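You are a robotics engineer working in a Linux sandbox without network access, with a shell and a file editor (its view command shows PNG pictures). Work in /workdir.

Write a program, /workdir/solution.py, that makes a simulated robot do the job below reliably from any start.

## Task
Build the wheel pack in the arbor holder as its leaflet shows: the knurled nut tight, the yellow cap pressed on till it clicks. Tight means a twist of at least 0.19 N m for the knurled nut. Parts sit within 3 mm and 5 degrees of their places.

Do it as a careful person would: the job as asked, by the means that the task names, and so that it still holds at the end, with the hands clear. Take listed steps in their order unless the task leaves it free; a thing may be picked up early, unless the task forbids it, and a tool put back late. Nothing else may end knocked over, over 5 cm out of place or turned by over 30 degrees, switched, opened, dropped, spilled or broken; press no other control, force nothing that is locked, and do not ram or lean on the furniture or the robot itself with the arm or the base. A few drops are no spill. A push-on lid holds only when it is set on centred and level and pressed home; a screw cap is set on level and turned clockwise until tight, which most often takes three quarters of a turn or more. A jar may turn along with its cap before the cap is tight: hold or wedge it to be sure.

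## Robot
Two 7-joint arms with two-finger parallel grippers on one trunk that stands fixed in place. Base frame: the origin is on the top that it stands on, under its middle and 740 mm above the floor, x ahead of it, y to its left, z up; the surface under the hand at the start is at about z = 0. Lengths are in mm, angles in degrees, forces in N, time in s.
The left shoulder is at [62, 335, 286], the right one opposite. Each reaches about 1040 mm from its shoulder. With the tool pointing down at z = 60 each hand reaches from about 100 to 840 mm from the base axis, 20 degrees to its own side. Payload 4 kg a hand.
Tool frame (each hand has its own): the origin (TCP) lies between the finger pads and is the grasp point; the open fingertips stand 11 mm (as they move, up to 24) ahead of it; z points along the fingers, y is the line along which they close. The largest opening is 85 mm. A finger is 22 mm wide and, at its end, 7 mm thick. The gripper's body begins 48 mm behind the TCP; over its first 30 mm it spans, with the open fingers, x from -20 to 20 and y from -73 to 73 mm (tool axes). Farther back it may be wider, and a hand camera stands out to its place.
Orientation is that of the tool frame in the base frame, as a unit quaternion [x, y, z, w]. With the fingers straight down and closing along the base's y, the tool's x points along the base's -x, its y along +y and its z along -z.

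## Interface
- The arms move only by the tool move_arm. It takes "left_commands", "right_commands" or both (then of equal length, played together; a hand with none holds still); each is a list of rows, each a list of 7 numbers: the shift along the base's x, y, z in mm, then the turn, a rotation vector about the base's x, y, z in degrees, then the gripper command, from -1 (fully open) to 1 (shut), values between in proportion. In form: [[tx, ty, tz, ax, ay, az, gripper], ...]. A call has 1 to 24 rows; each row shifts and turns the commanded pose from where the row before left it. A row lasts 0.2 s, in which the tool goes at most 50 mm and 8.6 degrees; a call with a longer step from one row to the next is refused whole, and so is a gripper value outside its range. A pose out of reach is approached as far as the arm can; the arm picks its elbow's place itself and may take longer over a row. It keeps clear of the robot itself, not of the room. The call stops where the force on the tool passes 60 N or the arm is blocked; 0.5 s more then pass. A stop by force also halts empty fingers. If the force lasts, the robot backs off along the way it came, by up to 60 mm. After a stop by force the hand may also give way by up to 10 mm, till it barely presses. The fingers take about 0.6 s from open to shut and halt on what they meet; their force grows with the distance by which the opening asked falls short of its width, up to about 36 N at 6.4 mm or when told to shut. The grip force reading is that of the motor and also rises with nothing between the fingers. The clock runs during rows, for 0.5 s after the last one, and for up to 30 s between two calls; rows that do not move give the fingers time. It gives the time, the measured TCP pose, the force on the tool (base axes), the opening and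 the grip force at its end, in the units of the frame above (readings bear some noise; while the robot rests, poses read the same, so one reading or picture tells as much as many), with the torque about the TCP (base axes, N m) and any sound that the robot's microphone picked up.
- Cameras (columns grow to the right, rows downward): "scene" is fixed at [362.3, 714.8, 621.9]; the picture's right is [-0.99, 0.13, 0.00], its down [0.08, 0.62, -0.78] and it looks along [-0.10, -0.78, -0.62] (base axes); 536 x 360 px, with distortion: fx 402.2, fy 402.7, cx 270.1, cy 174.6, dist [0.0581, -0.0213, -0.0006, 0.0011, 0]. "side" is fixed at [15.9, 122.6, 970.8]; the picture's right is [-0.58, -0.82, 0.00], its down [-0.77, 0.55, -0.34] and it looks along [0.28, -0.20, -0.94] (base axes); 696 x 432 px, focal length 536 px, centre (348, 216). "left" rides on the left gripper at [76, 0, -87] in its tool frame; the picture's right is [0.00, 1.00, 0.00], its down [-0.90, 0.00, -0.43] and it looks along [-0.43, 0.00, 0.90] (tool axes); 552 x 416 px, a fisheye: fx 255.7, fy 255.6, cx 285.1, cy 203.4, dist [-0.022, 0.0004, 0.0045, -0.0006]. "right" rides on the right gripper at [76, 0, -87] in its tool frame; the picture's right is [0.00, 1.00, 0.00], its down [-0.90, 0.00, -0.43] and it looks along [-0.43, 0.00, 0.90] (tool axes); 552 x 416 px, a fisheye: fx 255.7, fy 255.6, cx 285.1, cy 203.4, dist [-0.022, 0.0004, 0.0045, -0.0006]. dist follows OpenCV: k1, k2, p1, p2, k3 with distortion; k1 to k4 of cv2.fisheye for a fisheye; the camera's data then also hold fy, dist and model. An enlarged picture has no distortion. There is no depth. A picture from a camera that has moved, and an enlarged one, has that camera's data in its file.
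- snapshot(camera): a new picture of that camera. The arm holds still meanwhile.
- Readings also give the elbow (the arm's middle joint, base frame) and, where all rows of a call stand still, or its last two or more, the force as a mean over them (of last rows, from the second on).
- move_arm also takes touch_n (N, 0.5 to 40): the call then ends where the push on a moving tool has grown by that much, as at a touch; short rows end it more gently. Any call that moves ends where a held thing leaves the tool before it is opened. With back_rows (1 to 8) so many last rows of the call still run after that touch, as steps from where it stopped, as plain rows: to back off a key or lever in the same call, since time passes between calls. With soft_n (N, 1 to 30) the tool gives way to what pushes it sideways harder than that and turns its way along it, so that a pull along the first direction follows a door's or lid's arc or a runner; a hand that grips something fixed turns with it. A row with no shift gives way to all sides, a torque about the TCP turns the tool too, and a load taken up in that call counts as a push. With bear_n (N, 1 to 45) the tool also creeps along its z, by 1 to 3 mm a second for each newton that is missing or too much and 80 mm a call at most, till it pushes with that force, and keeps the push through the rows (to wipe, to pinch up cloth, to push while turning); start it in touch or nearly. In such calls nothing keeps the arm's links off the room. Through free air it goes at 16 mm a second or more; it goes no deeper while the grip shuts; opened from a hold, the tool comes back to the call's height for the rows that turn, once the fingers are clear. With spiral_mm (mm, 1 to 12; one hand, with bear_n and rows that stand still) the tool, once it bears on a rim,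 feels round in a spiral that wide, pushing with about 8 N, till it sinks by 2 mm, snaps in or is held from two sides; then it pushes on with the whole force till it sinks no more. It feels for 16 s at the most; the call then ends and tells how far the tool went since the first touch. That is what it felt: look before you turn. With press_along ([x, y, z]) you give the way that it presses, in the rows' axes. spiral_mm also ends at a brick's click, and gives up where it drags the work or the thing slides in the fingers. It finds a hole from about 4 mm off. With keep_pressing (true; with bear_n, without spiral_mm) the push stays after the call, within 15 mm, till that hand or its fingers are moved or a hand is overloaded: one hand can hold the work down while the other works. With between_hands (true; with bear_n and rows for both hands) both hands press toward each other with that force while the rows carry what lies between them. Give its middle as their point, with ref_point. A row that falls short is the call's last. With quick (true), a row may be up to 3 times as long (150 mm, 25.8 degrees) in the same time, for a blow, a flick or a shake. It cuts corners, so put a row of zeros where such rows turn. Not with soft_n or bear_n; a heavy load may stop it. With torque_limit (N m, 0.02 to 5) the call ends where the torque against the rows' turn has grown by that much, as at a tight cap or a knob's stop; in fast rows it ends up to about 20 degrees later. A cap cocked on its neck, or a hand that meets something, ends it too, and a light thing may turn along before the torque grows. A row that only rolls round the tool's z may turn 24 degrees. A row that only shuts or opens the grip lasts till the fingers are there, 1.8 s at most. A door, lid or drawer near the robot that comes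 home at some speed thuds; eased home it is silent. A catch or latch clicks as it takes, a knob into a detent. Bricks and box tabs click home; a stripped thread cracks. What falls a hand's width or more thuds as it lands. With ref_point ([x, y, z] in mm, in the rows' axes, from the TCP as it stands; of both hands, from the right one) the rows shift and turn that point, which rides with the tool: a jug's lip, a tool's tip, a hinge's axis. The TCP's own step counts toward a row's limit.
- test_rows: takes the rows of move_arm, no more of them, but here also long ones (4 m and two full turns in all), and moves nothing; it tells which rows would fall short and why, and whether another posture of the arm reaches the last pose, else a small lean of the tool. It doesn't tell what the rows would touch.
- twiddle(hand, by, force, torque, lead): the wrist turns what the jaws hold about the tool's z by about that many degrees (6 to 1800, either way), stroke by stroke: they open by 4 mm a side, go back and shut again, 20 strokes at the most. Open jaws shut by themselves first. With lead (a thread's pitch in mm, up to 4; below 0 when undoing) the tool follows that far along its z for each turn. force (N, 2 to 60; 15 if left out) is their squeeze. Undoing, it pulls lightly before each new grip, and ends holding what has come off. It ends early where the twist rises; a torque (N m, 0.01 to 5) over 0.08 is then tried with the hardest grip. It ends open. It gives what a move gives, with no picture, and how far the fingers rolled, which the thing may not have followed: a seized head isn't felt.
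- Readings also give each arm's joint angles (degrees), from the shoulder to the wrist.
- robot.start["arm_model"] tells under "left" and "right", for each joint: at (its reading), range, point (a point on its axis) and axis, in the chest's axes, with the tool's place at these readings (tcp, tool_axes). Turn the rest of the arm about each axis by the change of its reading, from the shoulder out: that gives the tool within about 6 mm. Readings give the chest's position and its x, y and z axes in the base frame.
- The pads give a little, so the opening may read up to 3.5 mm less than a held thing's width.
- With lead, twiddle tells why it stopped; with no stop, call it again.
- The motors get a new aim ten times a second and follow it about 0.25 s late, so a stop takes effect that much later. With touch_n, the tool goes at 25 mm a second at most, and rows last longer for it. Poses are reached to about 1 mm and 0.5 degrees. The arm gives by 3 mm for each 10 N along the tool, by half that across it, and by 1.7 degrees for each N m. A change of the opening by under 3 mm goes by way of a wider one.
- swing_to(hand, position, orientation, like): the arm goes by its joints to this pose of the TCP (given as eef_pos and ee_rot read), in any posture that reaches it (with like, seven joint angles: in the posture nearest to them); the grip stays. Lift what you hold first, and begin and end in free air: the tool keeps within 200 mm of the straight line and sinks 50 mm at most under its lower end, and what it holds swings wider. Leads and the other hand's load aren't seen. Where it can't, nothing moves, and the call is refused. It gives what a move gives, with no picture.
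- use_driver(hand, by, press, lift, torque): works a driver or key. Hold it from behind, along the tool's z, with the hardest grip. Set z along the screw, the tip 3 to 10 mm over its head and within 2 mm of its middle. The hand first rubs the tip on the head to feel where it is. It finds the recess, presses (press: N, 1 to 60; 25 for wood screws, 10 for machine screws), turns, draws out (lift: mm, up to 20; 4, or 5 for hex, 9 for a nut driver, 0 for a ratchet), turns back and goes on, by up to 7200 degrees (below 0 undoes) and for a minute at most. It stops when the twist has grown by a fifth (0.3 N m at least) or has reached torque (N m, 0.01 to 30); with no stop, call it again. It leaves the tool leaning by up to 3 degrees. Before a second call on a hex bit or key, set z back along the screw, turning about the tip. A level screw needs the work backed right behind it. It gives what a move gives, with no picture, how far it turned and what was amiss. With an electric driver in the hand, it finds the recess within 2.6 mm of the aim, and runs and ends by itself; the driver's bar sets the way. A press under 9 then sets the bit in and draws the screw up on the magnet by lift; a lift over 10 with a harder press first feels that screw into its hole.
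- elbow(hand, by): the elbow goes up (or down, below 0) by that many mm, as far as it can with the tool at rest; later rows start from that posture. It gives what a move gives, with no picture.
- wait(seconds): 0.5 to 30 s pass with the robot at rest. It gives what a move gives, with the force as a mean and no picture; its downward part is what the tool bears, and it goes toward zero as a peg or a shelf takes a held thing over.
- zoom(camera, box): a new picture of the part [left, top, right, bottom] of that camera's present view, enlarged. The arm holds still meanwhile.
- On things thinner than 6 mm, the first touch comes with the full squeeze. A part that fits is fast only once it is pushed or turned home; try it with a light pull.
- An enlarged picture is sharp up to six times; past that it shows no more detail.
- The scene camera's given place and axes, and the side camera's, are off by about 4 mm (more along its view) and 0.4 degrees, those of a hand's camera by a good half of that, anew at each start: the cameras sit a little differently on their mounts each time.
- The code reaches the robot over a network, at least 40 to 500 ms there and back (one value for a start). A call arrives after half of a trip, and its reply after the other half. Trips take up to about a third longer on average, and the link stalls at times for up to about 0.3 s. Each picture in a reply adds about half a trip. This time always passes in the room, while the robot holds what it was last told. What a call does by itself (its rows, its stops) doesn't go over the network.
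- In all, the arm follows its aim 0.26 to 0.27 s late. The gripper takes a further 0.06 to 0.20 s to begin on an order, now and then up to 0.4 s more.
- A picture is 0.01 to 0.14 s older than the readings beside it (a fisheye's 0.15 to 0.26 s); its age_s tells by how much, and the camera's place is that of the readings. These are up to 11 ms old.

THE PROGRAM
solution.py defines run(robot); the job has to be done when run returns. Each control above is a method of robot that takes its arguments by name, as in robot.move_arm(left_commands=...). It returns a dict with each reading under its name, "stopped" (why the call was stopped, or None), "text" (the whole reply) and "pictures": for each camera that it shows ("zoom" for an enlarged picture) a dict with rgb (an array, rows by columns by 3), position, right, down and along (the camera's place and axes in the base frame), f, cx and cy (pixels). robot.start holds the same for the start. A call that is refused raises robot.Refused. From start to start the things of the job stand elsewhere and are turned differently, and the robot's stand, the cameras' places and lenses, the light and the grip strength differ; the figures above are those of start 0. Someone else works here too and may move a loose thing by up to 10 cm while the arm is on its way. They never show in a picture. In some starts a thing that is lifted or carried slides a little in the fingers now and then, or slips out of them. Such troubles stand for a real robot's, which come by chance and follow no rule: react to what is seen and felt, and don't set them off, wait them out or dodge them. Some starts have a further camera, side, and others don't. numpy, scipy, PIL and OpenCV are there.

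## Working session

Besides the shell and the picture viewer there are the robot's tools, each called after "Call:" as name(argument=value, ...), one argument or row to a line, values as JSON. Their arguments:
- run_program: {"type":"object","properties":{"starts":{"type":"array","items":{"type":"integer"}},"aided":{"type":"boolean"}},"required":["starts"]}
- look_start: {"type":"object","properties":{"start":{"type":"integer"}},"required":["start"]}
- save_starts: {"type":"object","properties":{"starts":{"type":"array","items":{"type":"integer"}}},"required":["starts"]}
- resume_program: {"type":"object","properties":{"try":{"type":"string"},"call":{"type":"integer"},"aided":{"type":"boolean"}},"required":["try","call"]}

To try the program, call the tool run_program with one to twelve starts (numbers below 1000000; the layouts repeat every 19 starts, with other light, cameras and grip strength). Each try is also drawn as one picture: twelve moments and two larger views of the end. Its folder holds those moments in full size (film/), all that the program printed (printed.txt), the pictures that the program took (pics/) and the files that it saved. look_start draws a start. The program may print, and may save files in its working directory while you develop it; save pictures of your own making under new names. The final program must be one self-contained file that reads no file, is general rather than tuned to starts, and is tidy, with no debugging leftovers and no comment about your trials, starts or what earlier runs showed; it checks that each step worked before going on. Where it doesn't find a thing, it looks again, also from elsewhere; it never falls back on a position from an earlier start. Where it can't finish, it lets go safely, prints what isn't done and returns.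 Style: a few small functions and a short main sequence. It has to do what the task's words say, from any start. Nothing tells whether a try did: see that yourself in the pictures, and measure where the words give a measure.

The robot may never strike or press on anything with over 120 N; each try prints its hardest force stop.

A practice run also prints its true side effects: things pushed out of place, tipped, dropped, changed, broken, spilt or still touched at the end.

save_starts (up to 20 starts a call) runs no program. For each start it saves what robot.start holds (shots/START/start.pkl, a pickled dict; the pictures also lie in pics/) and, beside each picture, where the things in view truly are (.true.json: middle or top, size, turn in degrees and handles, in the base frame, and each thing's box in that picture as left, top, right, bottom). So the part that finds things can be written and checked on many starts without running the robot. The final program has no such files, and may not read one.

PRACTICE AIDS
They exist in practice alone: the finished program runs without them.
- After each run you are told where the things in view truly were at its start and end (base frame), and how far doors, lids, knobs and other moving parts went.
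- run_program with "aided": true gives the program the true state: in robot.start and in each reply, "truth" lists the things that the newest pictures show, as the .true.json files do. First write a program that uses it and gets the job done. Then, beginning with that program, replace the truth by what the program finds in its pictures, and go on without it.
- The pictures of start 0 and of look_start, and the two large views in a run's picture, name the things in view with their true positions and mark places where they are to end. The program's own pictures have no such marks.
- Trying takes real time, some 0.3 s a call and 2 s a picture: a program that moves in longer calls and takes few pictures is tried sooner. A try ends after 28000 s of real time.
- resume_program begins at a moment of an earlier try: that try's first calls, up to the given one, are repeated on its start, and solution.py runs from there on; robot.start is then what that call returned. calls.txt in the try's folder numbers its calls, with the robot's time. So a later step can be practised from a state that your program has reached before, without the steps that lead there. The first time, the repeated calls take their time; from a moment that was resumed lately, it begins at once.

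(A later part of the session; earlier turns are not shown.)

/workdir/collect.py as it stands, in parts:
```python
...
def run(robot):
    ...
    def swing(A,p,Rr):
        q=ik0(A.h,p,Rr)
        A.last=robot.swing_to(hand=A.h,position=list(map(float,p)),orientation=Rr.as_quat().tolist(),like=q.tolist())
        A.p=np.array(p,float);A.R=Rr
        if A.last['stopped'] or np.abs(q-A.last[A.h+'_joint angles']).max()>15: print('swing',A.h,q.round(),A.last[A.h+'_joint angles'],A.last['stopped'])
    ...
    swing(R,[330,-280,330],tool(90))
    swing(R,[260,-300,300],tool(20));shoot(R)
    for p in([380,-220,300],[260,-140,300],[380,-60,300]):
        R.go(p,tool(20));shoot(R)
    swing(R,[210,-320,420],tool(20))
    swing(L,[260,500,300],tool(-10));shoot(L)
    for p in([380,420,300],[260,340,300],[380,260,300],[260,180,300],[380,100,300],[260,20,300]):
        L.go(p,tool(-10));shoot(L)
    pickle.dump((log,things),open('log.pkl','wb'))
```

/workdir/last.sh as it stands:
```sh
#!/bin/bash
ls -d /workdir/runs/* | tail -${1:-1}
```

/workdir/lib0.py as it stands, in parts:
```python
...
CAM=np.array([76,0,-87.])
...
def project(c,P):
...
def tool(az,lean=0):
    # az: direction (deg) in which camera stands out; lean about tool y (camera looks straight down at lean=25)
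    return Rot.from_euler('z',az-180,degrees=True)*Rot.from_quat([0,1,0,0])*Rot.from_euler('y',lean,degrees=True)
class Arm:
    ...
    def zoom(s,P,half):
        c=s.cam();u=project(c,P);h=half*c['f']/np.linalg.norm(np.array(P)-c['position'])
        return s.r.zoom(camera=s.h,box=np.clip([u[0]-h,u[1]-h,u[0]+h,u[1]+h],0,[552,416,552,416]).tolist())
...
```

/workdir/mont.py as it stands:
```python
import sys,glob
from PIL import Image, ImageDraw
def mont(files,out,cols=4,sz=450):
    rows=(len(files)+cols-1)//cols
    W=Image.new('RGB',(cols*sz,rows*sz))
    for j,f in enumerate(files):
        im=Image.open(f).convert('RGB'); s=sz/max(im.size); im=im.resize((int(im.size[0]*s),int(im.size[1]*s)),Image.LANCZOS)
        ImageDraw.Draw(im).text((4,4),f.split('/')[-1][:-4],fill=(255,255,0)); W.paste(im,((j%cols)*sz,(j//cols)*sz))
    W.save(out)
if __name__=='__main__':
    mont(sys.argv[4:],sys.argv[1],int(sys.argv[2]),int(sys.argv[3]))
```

Call:
run_program(
  starts=[24,20],
  aided=true,
)

```text
start 24: the program ran to its end; ended at 57 s after 43 calls; force stops 0; side effects: none; picture: runs/008_start24/film.png
truly, at the start (base frame, mm): wheel arbor middle [214.0, 133.0, 92.0], turned -63.0 degrees; blue spacer middle [491.0, 167.0, 8.0], turned -102.0 degrees; wide grinding wheel middle [241.0, -137.0, 30.0], turned -91.0 degrees; black spacer middle [278.0, 381.0, 18.0], turned -170.0 degrees; narrow grinding wheel middle [322.0, -68.0, 28.0], turned -91.0 degrees; red spacer middle [216.0, 247.0, 9.0], turned 125.0 degrees; cup grinding wheel middle [401.0, -134.0, 38.0], turned -91.0 degrees; brass bush middle [379.0, 161.0, 14.0], turned -146.0 degrees; knurled nut middle [285.0, 23.0, 8.0], turned -88.0 degrees; thread cap middle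 [357.0, 5.0, 9.0], turned 152.0 degrees; wheel pack leaflet middle [629.0, 90.0, 133.0], turned -90.0 degrees; wheel carton middle [678.0, 135.0, 440.0], turned -94.0 degrees; spacer board middle [382.0, 289.0, 13.0], turned -89.0 degrees; wheel carton middle [674.0, 268.0, 440.0], turned -86.0 degrees; long hose middle [440.0, 465.0, 51.0], turned -90.0 degrees; medium hose middle [380.0, 465.0, 42.0], turned -90.0 degrees
truly, at the end (base frame, mm): wheel arbor middle [214.0, 133.0, 92.0], turned -63.0 degrees; blue spacer middle [491.0, 167.0, 8.0], turned -102.0 degrees; wide grinding wheel middle [241.0, -137.0, 30.0], turned -91.0 degrees; black spacer middle [278.0, 381.0, 18.0], turned -170.0 degrees; narrow grinding wheel middle [322.0, -68.0, 28.0], turned -91.0 degrees; red spacer middle [216.0, 247.0, 9.0], turned 125.0 degrees; cup grinding wheel middle [401.0, -134.0, 38.0], turned -91.0 degrees; brass bush middle [379.0, 161.0, 14.0], turned -146.0 degrees; knurled nut middle [285.0, 23.0, 8.0], turned -88.0 degrees; thread cap middle [357.0, 5.0, 9.0], turned 152.0 degrees; wheel board middle [321.0, -103.0, 15.0], turned -91.0 degrees; spacer board middle [382.0, 289.0, 13.0], turned -89.0 degrees; wheel pack leaflet middle [629.0, 90.0, 133.0], turned -90.0 degrees

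start 20: the program ran to its end; ended at 44 s after 39 calls; force stops 0; side effects: none; picture: runs/008_start20/film.png
truly, at the start (base frame, mm): wheel arbor middle [397.0, 259.0, 92.0], turned 50.0 degrees; blue spacer middle [250.0, 56.0, 8.0], turned 150.0 degrees; wide grinding wheel middle [158.0, -177.0, 30.0], turned -108.0 degrees; black spacer middle [201.0, 160.0, 12.0], turned -104.0 degrees; narrow grinding wheel middle [255.0, -135.0, 28.0], turned -108.0 degrees; red spacer middle [488.0, 88.0, 21.0], turned -127.0 degrees; cup grinding wheel middle [312.0, -221.0, 38.0], turned -108.0 degrees; brass bush middle [442.0, -47.0, 14.0], turned 118.0 degrees; knurled nut middle [477.0, 9.0, 8.0], turned -91.0 degrees; thread cap middle [139.0, -95.0, 21.0], turned -133.0 degrees; wheel carton middle [674.0, 168.0, 440.0], turned -86.0 degrees; wheel carton middle [678.0, 35.0, 440.0], turned -94.0 degrees; wheel carton middle [682.0, 300.0, 440.0], turned -90.0 degrees; spacer board middle [365.0, 155.0, 13.0], turned -90.0 degrees; wheel pack leaflet middle [626.0, -21.0, 133.0], turned -90.0 degrees; long hose middle [440.0, 365.0, 51.0], turned -90.0 degrees
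truly, at the end (base frame, mm): wheel arbor middle [397.0, 259.0, 92.0], turned 50.0 degrees; blue spacer middle [250.0, 56.0, 8.0], turned 150.0 degrees; wide grinding wheel middle [158.0, -177.0, 30.0], turned -108.0 degrees; black spacer middle [201.0, 160.0, 12.0], turned -104.0 degrees; narrow grinding wheel middle [255.0, -135.0, 28.0], turned -108.0 degrees; red spacer middle [488.0, 88.0, 21.0], turned -127.0 degrees; cup grinding wheel middle [312.0, -221.0, 38.0], turned -108.0 degrees; brass bush middle [442.0, -47.0, 14.0], turned 118.0 degrees; knurled nut middle [477.0, 9.0, 8.0], turned -91.0 degrees; thread cap middle [139.0, -95.0, 21.0], turned -133.0 degrees; spacer board middle [365.0, 155.0, 13.0], turned -90.0 degrees; wheel board middle [245.0, -168.0, 15.0], turned -108.0 degrees; wheel pack leaflet middle [626.0, -21.0, 133.0], turned -90.0 degrees; stub nozzle middle [260.0, 365.0, 24.0], turned -90.0 degrees; wheel carton middle [678.0, 35.0, 440.0], turned -94.0 degrees; needle nozzle middle [320.0, 365.0, 37.0], turned -90.0 degrees
```

```bash
cd /workdir; for d in $(./last.sh 2); do echo $d; tail -3 $d/calls.txt; done; python3 - <<'E'
from lib0 import *
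import glob
log,th=pickle.load(open(sorted(glob.glob('runs/*start24/log.pkl'))[-1],'rb'))
ims=[l[3]['rgb'] for l in log if l[0]=='survey']; print([l[3]['f'] for l in log if l[0]=='survey'][:1],[ (l[2][l[1]+'_joint angles'],l[2][l[1]+'_elbow'][1]) for l in log if l[0]=='survey'])
ims=[cv2.resize(i,(400,400),interpolation=cv2.INTER_AREA) for i in ims]; ims.append(ims[0]*0)
cv2.imwrite('/tmp/a.png',np.vstack([np.hstack(ims[i:i+4]) for i in(0,4,8)])[...,::-1])
E
```

```text
/workdir/runs/008_start20
37 43.0 s zoom
38 43.2 s zoom
39 43.5 s zoom
/workdir/runs/008_start24
41 56.0 s zoom
42 56.3 s zoom
43 56.7 s zoom
[486.2] [([6.6, -13.9, -1.2, 119.6, -0.3, 74.3, 12.1], -347.3), ([11.6, 5.7, -7.9, 102.1, 0.9, 72.3, 0.2], -328.6), ([23.0, -2.8, -19.3, 110.1, -0.7, 72.3, -22.2], -342.9), ([26.1, 17.2, -19.0, 88.4, 5.8, 75.4, -25.8], -279.7), ([-35.8, -5.2, 4.6, 112.8, 0.3, 72.3, 50.3], 312.0), ([-23.3, 4.7, -7.4, 103.2, 0.5, 72.1, 25.9], 350.5), ([-24.0, -14.5, -14.7, 119.5, -3.8, 74.5, 20.9], 292.6), ([-14.9, 4.9, -28.8, 103.6, 2.4, 72.0, -4.4], 343.6), ([-7.0, -7.9, -36.8, 113.4, -5.0, 73.0, -17.9], 330.5), ([2.7, 17.1, -43.6, 92.6, 12.2, 75.1, -38.1], 332.1), ([19.3, 14.1, -47.0, 96.4, 10.7, 74.1, -58.3], 304.2)]
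```

View /tmp/a.png

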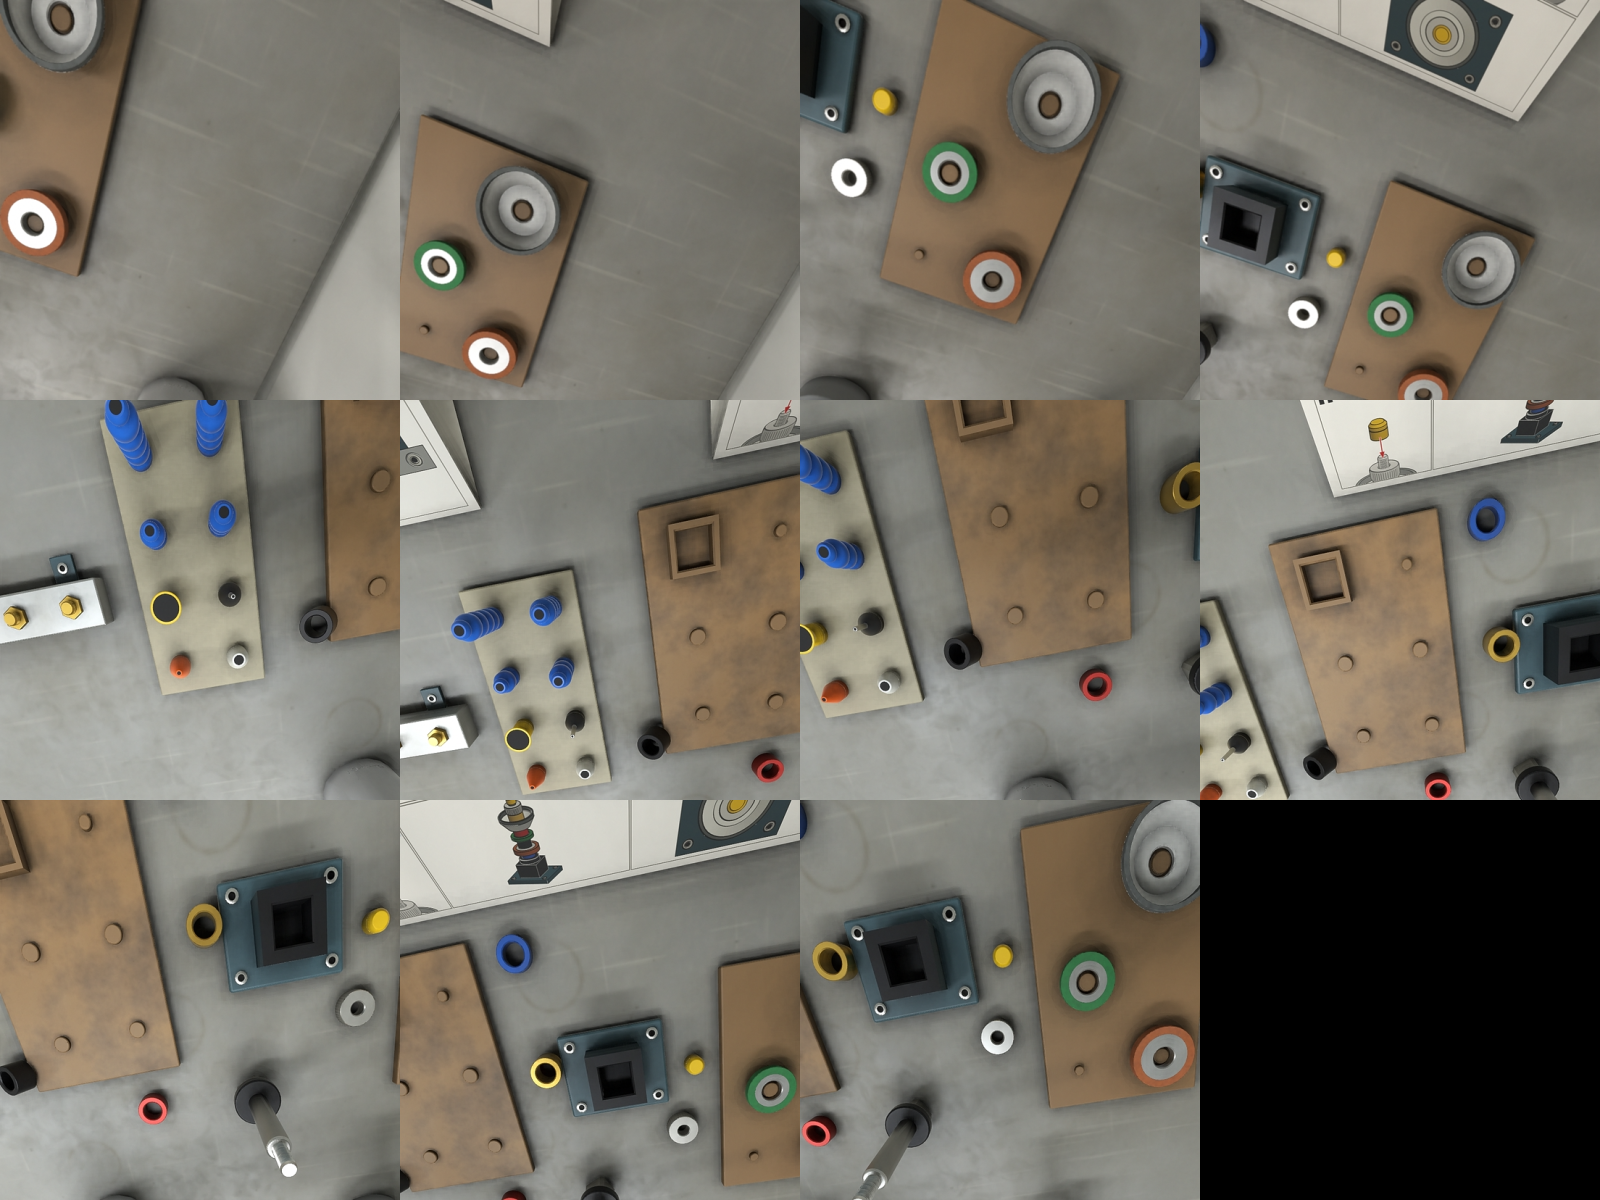

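```bash
cd /workdir; python3 - <<'E'
from lib0 import *
import glob
for f in sorted(glob.glob('runs/008*/log.pkl')):
    log,th=pickle.load(open(f,'rb'))
    out=[]
    for l in log[1:]:
        im=l[3]['rgb'].astype(float); mx=im.max(2); sat=(mx-im.min(2))/(mx+1)
        m=(sat<0.2)&(mx>60); t=np.median(im[m],0)
        g=cv2.cvtColor(l[3]['rgb'],cv2.COLOR_RGB2GRAY).astype(np.float32)
        n=np.median(np.abs(g-cv2.GaussianBlur(g,(0,0),1.5)))
        out.append(f"{l[0][:5]}{l[1][0]} {t[1]:.0f} {t[0]/t[1]:.2f} {t[2]/t[1]:.2f} n{n:.1f}")
    print(' | '.join(out))
E
```

```text
surver 97 1.03 0.93 n0.6 | surver 113 1.03 0.92 n0.7 | surver 105 1.02 0.92 n0.7 | threar 116 1.03 0.93 n0.5 | surver 107 1.02 0.93 n0.8 | blue r 117 1.03 0.94 n0.5 | red sr 90 1.03 0.92 n0.6 | brassr 96 1.03 0.93 n0.6 | knurlr 88 1.03 0.92 n0.5 | survel 128 1.00 0.93 n0.7 | survel 120 1.00 0.93 n0.7 | survel 117 1.01 0.91 n0.7 | survel 113 0.99 0.93 n0.7 | wheell 104 0.99 0.93 n0.6 | survel 114 1.00 0.94 n0.7 | wheell 104 1.00 0.93 n0.7 | blue l 97 1.00 0.94 n0.5 | blackl 114 1.00 0.96 n0.5 | survel 114 1.00 0.94 n0.7 | blue l 111 0.99 0.95 n0.5 | red sl 94 1.00 0.94 n0.6 | knurll 87 1.00 0.93 n0.5 | survel 106 1.00 0.94 n0.6 | blue l 117 0.99 0.95 n0.5 | threal 122 1.01 0.93 n0.5
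surver 125 1.02 0.93 n0.6 | surver 116 1.02 0.93 n0.6 | surver 116 1.02 0.93 n0.6 | threar 118 1.02 0.94 n0.6 | surver 120 1.02 0.93 n0.7 | knurlr 141 1.01 0.95 n0.6 | threar 119 1.02 0.95 n0.5 | survel 153 0.99 0.95 n0.7 | blackl 137 1.00 0.95 n0.6 | survel 136 0.99 0.95 n0.8 | blackl 141 0.99 0.96 n0.5 | survel 130 1.00 0.95 n0.7 | blackl 139 0.99 0.96 n0.5 | red sl 137 1.00 0.96 n0.5 | survel 148 0.99 0.95 n0.8 | blue l 123 1.00 0.94 n0.6 | brassl 115 0.99 0.94 n0.6 | survel 141 0.99 0.95 n0.8 | wheell 129 0.99 0.95 n0.6 | red sl 141 0.99 0.97 n0.5 | brassl 116 1.00 0.95 n0.6 | survel 132 1.00 0.95 n0.8 | blue l 119 0.99 0.95 n0.6 | brassl 110 0.99 0.95 n0.6 | knurll 120 0.99 0.94 n0.6 | threal 116 0.99 0.95 n0.6 | survel 133 0.99 0.95 n0.7 | knurll 119 0.99 0.94 n0.5 | threal 106 1.00 0.94 n0.6
```

```bash
cd /workdir; python3 - <<'E'
s=open('collect.py').read()
s=s.replace("""    pickle.dump((log""","""    X,Y=np.meshgrid(np.arange(200,470,3.),np.arange(-250,250,3.));P=np.stack([X,Y,X*0+12],-1);n=0;k=0
    for l in log:
        if l[0]!='survey':continue
        c=l[3];im=c['rgb']/np.median(c['rgb'].reshape(-1,3)[np.ptp(c['rgb'],axis=2).ravel()<22],0)
        u=project(c,P).astype(np.float32);w=cv2.remap(im.astype(np.float32),u[...,0],u[...,1],cv2.INTER_LINEAR)
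        seen=w.sum(2)>0;n=n+seen;k=k+(seen&(w.max(2)<0.85)&(w[...,2]>=w[...,0]))
    m=cv2.morphologyEx(((k>=2)&(k>0.6*n)).astype(np.uint8),cv2.MORPH_CLOSE,np.ones((3,3)))
    _,lab,st,_=cv2.connectedComponentsWithStats(m);H=P[lab==1+st[1:,4].argmax()].mean(0);print('holder',H.round());H[2]=30
    def hview(A,az,lean,off):
        Rr=tool(az,lean);d=Rr.apply([-np.sin(np.radians(off)),0,np.cos(np.radians(off))])
        p=H-d*(310/-d[2])-Rr.apply(CAM)
        swing(A,p,Rr);r=A.zoom(H,75);log.append(('holder',A.h,{k:v for k,v in A.last.items() if k!='truth'},r['pictures']['zoom']))
    for A,sg in((L,1),(R,-1)):
        b=np.degrees(np.arctan2(H[1]-sg*330,H[0]-60))
        swing(A,[330,sg*100,330],tool(b))
        hview(A,b-110,0,20);hview(A,b,10,-5);hview(A,b+110,0,20)
        swing(A,[330,sg*100,330],tool(b))
        swing(A,[210,sg*320,420],tool(-sg*20))
    pickle.dump((log""")
open('collect.py','w').write(s)
E
cp collect.py solution.py
```

```text
(no output)
```

Call:
run_program(
  starts=[19,21,22,23,25,26,27,28,29],
  aided=true,
)

```text
start 19: the program ran to its end; ended at 113 s after 56 calls; force stops 0; side effects: none; picture: runs/009_start19/film.png
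truly, at the start (base frame, mm): wheel arbor middle [287.0, 215.0, 23.0], turned 0.0 degrees; blue spacer middle [214.0, 163.0, 15.0], turned -7.0 degrees; wide grinding wheel middle [204.0, -175.0, 30.0], turned -93.0 degrees; black spacer middle [166.0, 47.0, 12.0], turned 24.0 degrees; narrow grinding wheel middle [287.0, -109.0, 28.0], turned -93.0 degrees; red spacer middle [244.0, 339.0, 16.0], turned -75.0 degrees; cup grinding wheel middle [364.0, -177.0, 38.0], turned -93.0 degrees; brass bush middle [148.0, 200.0, 14.0], turned 144.0 degrees; knurled nut middle [417.0, 78.0, 8.0], turned -128.0 degrees; thread cap middle [225.0, -254.0, 9.0], turned -115.0 degrees; wheel carton middle [624.0, 218.0, 440.0], turned -86.0 degrees; wheel pack leaflet middle [579.0, 40.0, 133.0], turned -90.0 degrees; wheel carton middle [628.0, 85.0, 440.0], turned -94.0 degrees; spacer board middle [336.0, 245.0, 13.0], turned -92.0 degrees; wheel carton middle [632.0, 350.0, 440.0], turned -90.0 degrees; long hose middle [390.0, 415.0, 51.0], turned -90.0 degrees
truly, at the end (base frame, mm): wheel arbor middle [287.0, 215.0, 23.0], turned 0.0 degrees; blue spacer middle [214.0, 163.0, 15.0], turned -7.0 degrees; wide grinding wheel middle [204.0, -175.0, 30.0], turned -93.0 degrees; black spacer middle [166.0, 47.0, 12.0], turned 24.0 degrees; narrow grinding wheel middle [287.0, -109.0, 28.0], turned -93.0 degrees; red spacer middle [244.0, 339.0, 16.0], turned -75.0 degrees; cup grinding wheel middle [364.0, -177.0, 38.0], turned -93.0 degrees; brass bush middle [148.0, 200.0, 14.0], turned 144.0 degrees; knurled nut middle [417.0, 78.0, 8.0], turned -128.0 degrees; thread cap middle [225.0, -254.0, 9.0], turned -115.0 degrees; stub nozzle middle [210.0, 415.0, 24.0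], turned -90.0 degrees; medium hose middle [330.0, 415.0, 42.0], turned -90.0 degrees; needle nozzle middle [270.0, 415.0, 37.0], turned -90.0 degrees; flare nozzle middle [270.0, 475.0, 30.0], turned -90.0 degrees; cone nozzle middle [210.0, 475.0, 30.0], turned -90.0 degrees; long hose middle [390.0, 415.0, 51.0], turned -90.0 degrees
holder [318.  38.  12.]

start 21: the program ran to its end; ended at 114 s after 61 calls; force stops 0; side effects: none; picture: runs/009_start21/film.png
truly, at the start (base frame, mm): wheel arbor middle [309.0, 239.0, 104.0], turned -69.0 degrees; blue spacer middle [204.0, 28.0, 8.0], turned 46.0 degrees; wide grinding wheel middle [305.0, -305.0, 30.0], turned -68.0 degrees; black spacer middle [458.0, 72.0, 12.0], turned 2.0 degrees; narrow grinding wheel middle [353.0, -210.0, 28.0], turned -68.0 degrees; red spacer middle [242.0, 113.0, 21.0], turned -25.0 degrees; cup grinding wheel middle [452.0, -241.0, 38.0], turned -68.0 degrees; brass bush middle [454.0, -24.0, 14.0], turned -48.0 degrees; knurled nut middle [212.0, 225.0, 20.0], turned 81.0 degrees; thread cap middle [364.0, -116.0, 9.0], turned 173.0 degrees; wheel carton middle [674.0, 168.0, 440.0], turned -86.0 degrees; wheel carton middle [678.0, 35.0, 440.0], turned -94.0 degrees; wheel carton middle [682.0, 300.0, 440.0], turned -90.0 degrees; wheel pack leaflet middle [629.0, -10.0, 133.0], turned -90.0 degrees; wheel board middle [366.0, -243.0, 15.0], turned -68.0 degrees; long hose middle [440.0, 365.0, 51.0], turned -90.0 degrees
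truly, at the end (base frame, mm): wheel arbor middle [309.0, 239.0, 104.0], turned -69.0 degrees; blue spacer middle [204.0, 28.0, 8.0], turned 46.0 degrees; wide grinding wheel middle [305.0, -305.0, 30.0], turned -68.0 degrees; black spacer middle [458.0, 72.0, 12.0], turned 2.0 degrees; narrow grinding wheel middle [353.0, -210.0, 28.0], turned -68.0 degrees; red spacer middle [242.0, 113.0, 21.0], turned -25.0 degrees; cup grinding wheel middle [452.0, -241.0, 38.0], turned -68.0 degrees; brass bush middle [454.0, -24.0, 14.0], turned -48.0 degrees; knurled nut middle [212.0, 225.0, 20.0], turned 81.0 degrees; thread cap middle [364.0, -116.0, 9.0], turned 173.0 degrees; stub nozzle middle [260.0, 365.0, 24.0], turned -90.0 degrees; cone nozzle middle [260.0, 425.0, 30.0], turned -90.0 degrees; needle nozzle middle [320.0, 365.0, 37.0], turned -90.0 degrees; flare nozzle middle [320.0, 425.0, 30.0], turned -90.0 degrees; medium hose middle [380.0, 365.0, 42.0], turned -90.0 degrees; short hose middle [380.0, 425.0, 34.0], turned -90.0 degrees
holder [374. -13.  12.]

start 22: the program ran to its end; ended at 102 s after 56 calls; force stops 0; side effects: none; picture: runs/009_start22/film.png
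truly, at the start (base frame, mm): wheel arbor middle [254.0, 137.0, 104.0], turned -62.0 degrees; blue spacer middle [249.0, -43.0, 8.0], turned -95.0 degrees; wide grinding wheel middle [196.0, -266.0, 30.0], turned -91.0 degrees; black spacer middle [147.0, -89.0, 12.0], turned 129.0 degrees; narrow grinding wheel middle [277.0, -197.0, 28.0], turned -91.0 degrees; red spacer middle [147.0, 157.0, 9.0], turned 54.0 degrees; cup grinding wheel middle [356.0, -263.0, 38.0], turned -91.0 degrees; brass bush middle [327.0, 255.0, 15.0], turned -1.0 degrees; knurled nut middle [173.0, 54.0, 8.0], turned -174.0 degrees; thread cap middle [348.0, -361.0, 9.0], turned 21.0 degrees; wheel carton middle [624.0, 117.0, 440.0], turned -86.0 degrees; wheel carton middle [628.0, -15.0, 440.0], turned -94.0 degrees; wheel carton middle [632.0, 250.0, 440.0], turned -90.0 degrees; wheel pack leaflet middle [572.0, -65.0, 133.0], turned -88.0 degrees; wheel board middle [277.0, -232.0, 15.0], turned -91.0 degrees; wheel carton middle [628.0, 382.0, 440.0], turned -92.0 degrees
truly, at the end (base frame, mm): wheel arbor middle [254.0, 137.0, 104.0], turned -62.0 degrees; blue spacer middle [249.0, -43.0, 8.0], turned -95.0 degrees; wide grinding wheel middle [196.0, -266.0, 30.0], turned -91.0 degrees; black spacer middle [147.0, -89.0, 12.0], turned 129.0 degrees; narrow grinding wheel middle [277.0, -197.0, 28.0], turned -91.0 degrees; red spacer middle [147.0, 157.0, 9.0], turned 54.0 degrees; cup grinding wheel middle [356.0, -263.0, 38.0], turned -91.0 degrees; brass bush middle [327.0, 255.0, 15.0], turned -1.0 degrees; knurled nut middle [173.0, 54.0, 8.0], turned -174.0 degrees; thread cap middle [348.0, -361.0, 9.0], turned 21.0 degrees; flare nozzle middle [270.0, 375.0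, 30.0], turned -90.0 degrees; stub nozzle middle [210.0, 315.0, 24.0], turned -90.0 degrees; cone nozzle middle [210.0, 375.0, 30.0], turned -90.0 degrees; medium hose middle [330.0, 315.0, 42.0], turned -90.0 degrees; needle nozzle middle [270.0, 315.0, 37.0], turned -90.0 degrees; longest hose middle [390.0, 375.0, 60.0], turned -90.0 degrees
holder [326. -77.  12.]

start 23: the program ran to its end; ended at 128 s after 56 calls; force stops 0; side effects: none; picture: runs/009_start23/film.png
truly, at the start (base frame, mm): wheel arbor middle [531.0, 249.0, 92.0], turned 78.0 degrees; blue spacer middle [427.0, -56.0, 8.0], turned -167.0 degrees; wide grinding wheel middle [303.0, -213.0, 30.0], turned -90.0 degrees; black spacer middle [496.0, -26.0, 12.0], turned -61.0 degrees; narrow grinding wheel middle [384.0, -144.0, 28.0], turned -90.0 degrees; red spacer middle [371.0, 299.0, 9.0], turned -145.0 degrees; cup grinding wheel middle [464.0, -209.0, 38.0], turned -90.0 degrees; brass bush middle [199.0, 240.0, 14.0], turned 79.0 degrees; knurled nut middle [224.0, 80.0, 8.0], turned 178.0 degrees; thread cap middle [212.0, -224.0, 9.0], turned 112.0 degrees; wheel carton middle [674.0, 168.0, 440.0], turned -86.0 degrees; wheel board middle [384.0, -179.0, 15.0], turned -90.0 degrees; spacer board middle [343.0, 195.0, 13.0], turned -86.0 degrees; wheel carton middle [678.0, 35.0, 440.0], turned -94.0 degrees; wheel pack leaflet middle [629.0, -10.0, 133.0], turned -90.0 degrees; long hose middle [440.0, 365.0, 51.0], turned -90.0 degrees
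truly, at the end (base frame, mm): wheel arbor middle [531.0, 249.0, 92.0], turned 78.0 degrees; blue spacer middle [427.0, -56.0, 8.0], turned -167.0 degrees; wide grinding wheel middle [303.0, -213.0, 30.0], turned -90.0 degrees; black spacer middle [496.0, -26.0, 12.0], turned -61.0 degrees; narrow grinding wheel middle [384.0, -144.0, 28.0], turned -90.0 degrees; red spacer middle [371.0, 299.0, 9.0], turned -145.0 degrees; cup grinding wheel middle [464.0, -209.0, 38.0], turned -90.0 degrees; brass bush middle [199.0, 240.0, 14.0], turned 79.0 degrees; knurled nut middle [224.0, 80.0, 8.0], turned 178.0 degrees; thread cap middle [212.0, -224.0, 9.0], turned 112.0 degrees; stub nozzle middle [260.0, 365.0, 24.0], turned -90.0 degrees; cone nozzle middle [260.0, 425.0, 30.0], turned -90.0 degrees; needle nozzle middle [320.0, 365.0, 37.0], turned -90.0 degrees; flare nozzle middle [320.0, 425.0, 30.0], turned -90.0 degrees; medium hose middle [380.0, 365.0, 42.0], turned -90.0 degrees; short hose middle [380.0, 425.0, 34.0], turned -90.0 degrees
holder [378. -23.  12.]

start 25: the program ran to its end; ended at 114 s after 61 calls; force stops 0; side effects: none; picture: runs/009_start25/film.png
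truly, at the start (base frame, mm): wheel arbor middle [352.0, 288.0, 23.0], turned 0.0 degrees; blue spacer middle [238.0, 79.0, 14.0], turned 134.0 degrees; wide grinding wheel middle [290.0, -335.0, 30.0], turned -90.0 degrees; black spacer middle [473.0, -115.0, 12.0], turned -9.0 degrees; narrow grinding wheel middle [370.0, -265.0, 28.0], turned -90.0 degrees; red spacer middle [353.0, -181.0, 9.0], turned -126.0 degrees; cup grinding wheel middle [450.0, -330.0, 38.0], turned -90.0 degrees; brass bush middle [199.0, -3.0, 14.0], turned 140.0 degrees; knurled nut middle [241.0, -119.0, 8.0], turned -63.0 degrees; thread cap middle [296.0, -401.0, 9.0], turned 124.0 degrees; wheel carton middle [674.0, 68.0, 440.0], turned -86.0 degrees; wheel carton middle [678.0, -65.0, 440.0], turned -94.0 degrees; wheel board middle [370.0, -300.0, 15.0], turned -90.0 degrees; wheel carton middle [682.0, 200.0, 440.0], turned -90.0 degrees; wheel pack leaflet middle [629.0, -110.0, 133.0], turned -90.0 degrees; spacer board middle [376.0, 86.0, 13.0], turned -91.0 degrees
truly, at the end (base frame, mm): wheel arbor middle [352.0, 288.0, 23.0], turned 0.0 degrees; blue spacer middle [238.0, 79.0, 14.0], turned 134.0 degrees; wide grinding wheel middle [290.0, -335.0, 30.0], turned -90.0 degrees; black spacer middle [473.0, -115.0, 12.0], turned -9.0 degrees; narrow grinding wheel middle [370.0, -265.0, 28.0], turned -90.0 degrees; red spacer middle [353.0, -181.0, 9.0], turned -126.0 degrees; cup grinding wheel middle [450.0, -330.0, 38.0], turned -90.0 degrees; brass bush middle [199.0, -3.0, 14.0], turned 140.0 degrees; knurled nut middle [241.0, -119.0, 8.0], turned -63.0 degrees; thread cap middle [296.0, -401.0, 9.0], turned 124.0 degrees; cone nozzle middle [260.0, 326.0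, 30.0], turned -90.0 degrees; flare nozzle middle [320.0, 326.0, 30.0], turned -90.0 degrees; stub nozzle middle [260.0, 265.0, 24.0], turned -90.0 degrees; needle nozzle middle [320.0, 265.0, 37.0], turned -90.0 degrees; medium hose middle [380.0, 266.0, 42.0], turned -91.0 degrees; short hose middle [380.0, 325.0, 34.0], turned -90.0 degrees
holder [ 373. -116.   12.]

start 26: the program ran to its end; ended at 124 s after 63 calls; force stops 0; side effects: none; picture: runs/009_start26/film.png
truly, at the start (base frame, mm): wheel arbor middle [510.0, 401.0, 17.0], turned -178.0 degrees; blue spacer middle [281.0, 91.0, 8.0], turned 14.0 degrees; wide grinding wheel middle [189.0, -194.0, 30.0], turned -107.0 degrees; black spacer middle [228.0, 285.0, 12.0], turned 166.0 degrees; narrow grinding wheel middle [286.0, -151.0, 28.0], turned -107.0 degrees; red spacer middle [364.0, 177.0, 21.0], turned 102.0 degrees; cup grinding wheel middle [344.0, -236.0, 38.0], turned -107.0 degrees; brass bush middle [479.0, 74.0, 14.0], turned -7.0 degrees; knurled nut middle [338.0, 70.0, 8.0], turned 177.0 degrees; thread cap middle [216.0, -38.0, 9.0], turned 95.0 degrees; wheel carton middle [674.0, 168.0, 440.0], turned -86.0 degrees; spacer board middle [386.0, 189.0, 13.0], turned -91.0 degrees; wheel carton middle [678.0, 35.0, 440.0], turned -94.0 degrees; long hose middle [440.0, 365.0, 51.0], turned -90.0 degrees; wheel pack leaflet middle [630.0, -26.0, 133.0], turned -90.0 degrees; wheel carton middle [682.0, 300.0, 440.0], turned -90.0 degrees
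truly, at the end (base frame, mm): wheel arbor middle [510.0, 401.0, 17.0], turned -178.0 degrees; blue spacer middle [281.0, 91.0, 8.0], turned 14.0 degrees; wide grinding wheel middle [189.0, -194.0, 30.0], turned -107.0 degrees; black spacer middle [228.0, 285.0, 12.0], turned 166.0 degrees; narrow grinding wheel middle [286.0, -151.0, 28.0], turned -107.0 degrees; red spacer middle [364.0, 177.0, 21.0], turned 102.0 degrees; cup grinding wheel middle [344.0, -236.0, 38.0], turned -107.0 degrees; brass bush middle [479.0, 74.0, 14.0], turned -7.0 degrees; knurled nut middle [338.0, 70.0, 8.0], turned 177.0 degrees; thread cap middle [216.0, -38.0, 9.0], turned 95.0 degrees; stub nozzle middle [260.0, 365.0, 24.0], turned -90.0 degrees; cone nozzle middle [260.0, 425.0, 30.0], turned -90.0 degrees; needle nozzle middle [320.0, 365.0, 37.0], turned -90.0 degrees; flare nozzle middle [320.0, 425.0, 30.0], turned -90.0 degrees; medium hose middle [380.0, 365.0, 42.0], turned -90.0 degrees; short hose middle [380.0, 425.0, 34.0], turned -90.0 degrees
holder [371. -14.  12.]

start 27: the program ran to its end; ended at 106 s after 60 calls; force stops 0; side effects: none; picture: runs/009_start27/film.png
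truly, at the start (base frame, mm): wheel arbor middle [384.0, 142.0, 104.0], turned -126.0 degrees; blue spacer middle [216.0, 303.0, 8.0], turned -83.0 degrees; wide grinding wheel middle [245.0, -157.0, 30.0], turned -98.0 degrees; black spacer middle [492.0, 400.0, 12.0], turned 138.0 degrees; narrow grinding wheel middle [334.0, -98.0, 28.0], turned -98.0 degrees; red spacer middle [316.0, 144.0, 16.0], turned -178.0 degrees; cup grinding wheel middle [404.0, -173.0, 38.0], turned -98.0 degrees; brass bush middle [474.0, 22.0, 14.0], turned 52.0 degrees; knurled nut middle [485.0, 131.0, 8.0], turned -109.0 degrees; thread cap middle [243.0, 128.0, 9.0], turned -14.0 degrees; wheel carton middle [678.0, 135.0, 440.0], turned -94.0 degrees; wheel carton middle [674.0, 267.0, 440.0], turned -86.0 degrees; wheel pack leaflet middle [629.0, 90.0, 133.0], turned -90.0 degrees; wheel board middle [329.0, -133.0, 15.0], turned -98.0 degrees; spacer board middle [370.0, 280.0, 13.0], turned -90.0 degrees; wheel carton middle [682.0, 400.0, 440.0], turned -90.0 degrees
truly, at the end (base frame, mm): wheel arbor middle [384.0, 142.0, 104.0], turned -126.0 degrees; blue spacer middle [216.0, 303.0, 8.0], turned -83.0 degrees; wide grinding wheel middle [245.0, -157.0, 30.0], turned -98.0 degrees; black spacer middle [492.0, 400.0, 12.0], turned 138.0 degrees; narrow grinding wheel middle [334.0, -98.0, 28.0], turned -98.0 degrees; red spacer middle [316.0, 144.0, 16.0], turned -178.0 degrees; cup grinding wheel middle [404.0, -173.0, 38.0], turned -98.0 degrees; brass bush middle [474.0, 22.0, 14.0], turned 52.0 degrees; knurled nut middle [485.0, 131.0, 8.0], turned -109.0 degrees; thread cap middle [243.0, 128.0, 9.0], turned -14.0 degrees; stub nozzle middle [260.0,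 465.0, 24.0], turned -90.0 degrees; needle nozzle middle [320.0, 465.0, 37.0], turned -90.0 degrees; medium hose middle [380.0, 465.0, 42.0], turned -90.0 degrees; spacer board middle [370.0, 280.0, 13.0], turned -90.0 degrees; cone nozzle middle [260.0, 525.0, 30.0], turned -90.0 degrees
holder [368.  87.  12.]

start 28: the program ran to its end; ended at 105 s after 60 calls; force stops 0; side effects: none; picture: runs/009_start28/film.png
truly, at the start (base frame, mm): wheel arbor middle [411.0, 288.0, 104.0], turned -101.0 degrees; blue spacer middle [438.0, -46.0, 8.0], turned 125.0 degrees; wide grinding wheel middle [227.0, -250.0, 30.0], turned -80.0 degrees; black spacer middle [204.0, 56.0, 12.0], turned -56.0 degrees; narrow grinding wheel middle [294.0, -167.0, 28.0], turned -80.0 degrees; red spacer middle [420.0, 30.0, 16.0], turned 54.0 degrees; cup grinding wheel middle [384.0, -217.0, 38.0], turned -80.0 degrees; brass bush middle [215.0, 269.0, 14.0], turned -33.0 degrees; knurled nut middle [189.0, 199.0, 8.0], turned 170.0 degrees; thread cap middle [267.0, 50.0, 9.0], turned -35.0 degrees; spacer board middle [373.0, 214.0, 13.0], turned -88.0 degrees; long hose middle [440.0, 365.0, 51.0], turned -90.0 degrees; medium hose middle [380.0, 365.0, 42.0], turned -90.0 degrees; wheel carton middle [674.0, 168.0, 440.0], turned -86.0 degrees; wheel pack leaflet middle [630.0, 18.0, 133.0], turned -91.0 degrees; needle nozzle middle [320.0, 365.0, 37.0], turned -90.0 degrees
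truly, at the end (base frame, mm): wheel arbor middle [411.0, 288.0, 104.0], turned -101.0 degrees; blue spacer middle [438.0, -46.0, 8.0], turned 125.0 degrees; wide grinding wheel middle [227.0, -250.0, 30.0], turned -80.0 degrees; black spacer middle [204.0, 56.0, 12.0], turned -56.0 degrees; narrow grinding wheel middle [294.0, -167.0, 28.0], turned -80.0 degrees; red spacer middle [420.0, 30.0, 16.0], turned 54.0 degrees; cup grinding wheel middle [384.0, -217.0, 38.0], turned -80.0 degrees; brass bush middle [215.0, 269.0, 14.0], turned -33.0 degrees; knurled nut middle [189.0, 199.0, 8.0], turned 170.0 degrees; thread cap middle [267.0, 50.0, 9.0], turned -35.0 degrees; stub nozzle middle [260.0, 365.0, 24.0], turned -90.0 degrees; cone nozzle middle [260.0, 425.0, 30.0], turned -90.0 degrees; needle nozzle middle [320.0, 365.0, 37.0], turned -90.0 degrees; flare nozzle middle [320.0, 425.0, 30.0], turned -90.0 degrees; medium hose middle [380.0, 365.0, 42.0], turned -90.0 degrees; short hose middle [380.0, 425.0, 34.0], turned -90.0 degrees
holder [381. -22.  12.]

start 29: the program ran to its end; ended at 109 s after 63 calls; force stops 0; side effects: none; picture: runs/009_start29/film.png
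truly, at the start (base frame, mm): wheel arbor middle [240.0, 72.0, 92.0], turned -43.0 degrees; blue spacer middle [308.0, 25.0, 15.0], turned 171.0 degrees; wide grinding wheel middle [240.0, -135.0, 30.0], turned -90.0 degrees; black spacer middle [366.0, 247.0, 24.0], turned 176.0 degrees; narrow grinding wheel middle [320.0, -65.0, 28.0], turned -90.0 degrees; red spacer middle [395.0, 175.0, 21.0], turned -2.0 degrees; cup grinding wheel middle [400.0, -130.0, 38.0], turned -90.0 degrees; brass bush middle [322.0, 153.0, 23.0], turned -111.0 degrees; knurled nut middle [208.0, 382.0, 8.0], turned -2.0 degrees; thread cap middle [260.0, -201.0, 9.0], turned -27.0 degrees; wheel carton middle [624.0, 267.0, 440.0], turned -86.0 degrees; wheel pack leaflet middle [572.0, 103.0, 133.0], turned -88.0 degrees; wheel carton middle [628.0, 135.0, 440.0], turned -94.0 degrees; wheel carton middle [632.0, 400.0, 440.0], turned -90.0 degrees; spacer board middle [325.0, 244.0, 13.0], turned -92.0 degrees; long hose middle [390.0, 465.0, 51.0], turned -90.0 degrees
truly, at the end (base frame, mm): wheel arbor middle [240.0, 72.0, 92.0], turned -43.0 degrees; blue spacer middle [308.0, 25.0, 15.0], turned 171.0 degrees; wide grinding wheel middle [240.0, -135.0, 30.0], turned -90.0 degrees; black spacer middle [366.0, 247.0, 24.0], turned 176.0 degrees; narrow grinding wheel middle [320.0, -65.0, 28.0], turned -90.0 degrees; red spacer middle [395.0, 175.0, 21.0], turned -2.0 degrees; cup grinding wheel middle [400.0, -130.0, 38.0], turned -90.0 degrees; brass bush middle [322.0, 153.0, 23.0], turned -111.0 degrees; knurled nut middle [208.0, 382.0, 8.0], turned -2.0 degrees; thread cap middle [260.0, -201.0, 9.0], turned -27.0 degrees; wheel carton middle [624.0, 267.0,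 440.0], turned -86.0 degrees; stub nozzle middle [210.0, 465.0, 24.0], turned -90.0 degrees; medium hose middle [330.0, 465.0, 42.0], turned -90.0 degrees; needle nozzle middle [270.0, 465.0, 37.0], turned -90.0 degrees; wheel carton middle [632.0, 400.0, 440.0], turned -90.0 degrees; spacer board middle [325.0, 244.0, 13.0], turned -92.0 degrees
holder [305.  73.  12.]
```

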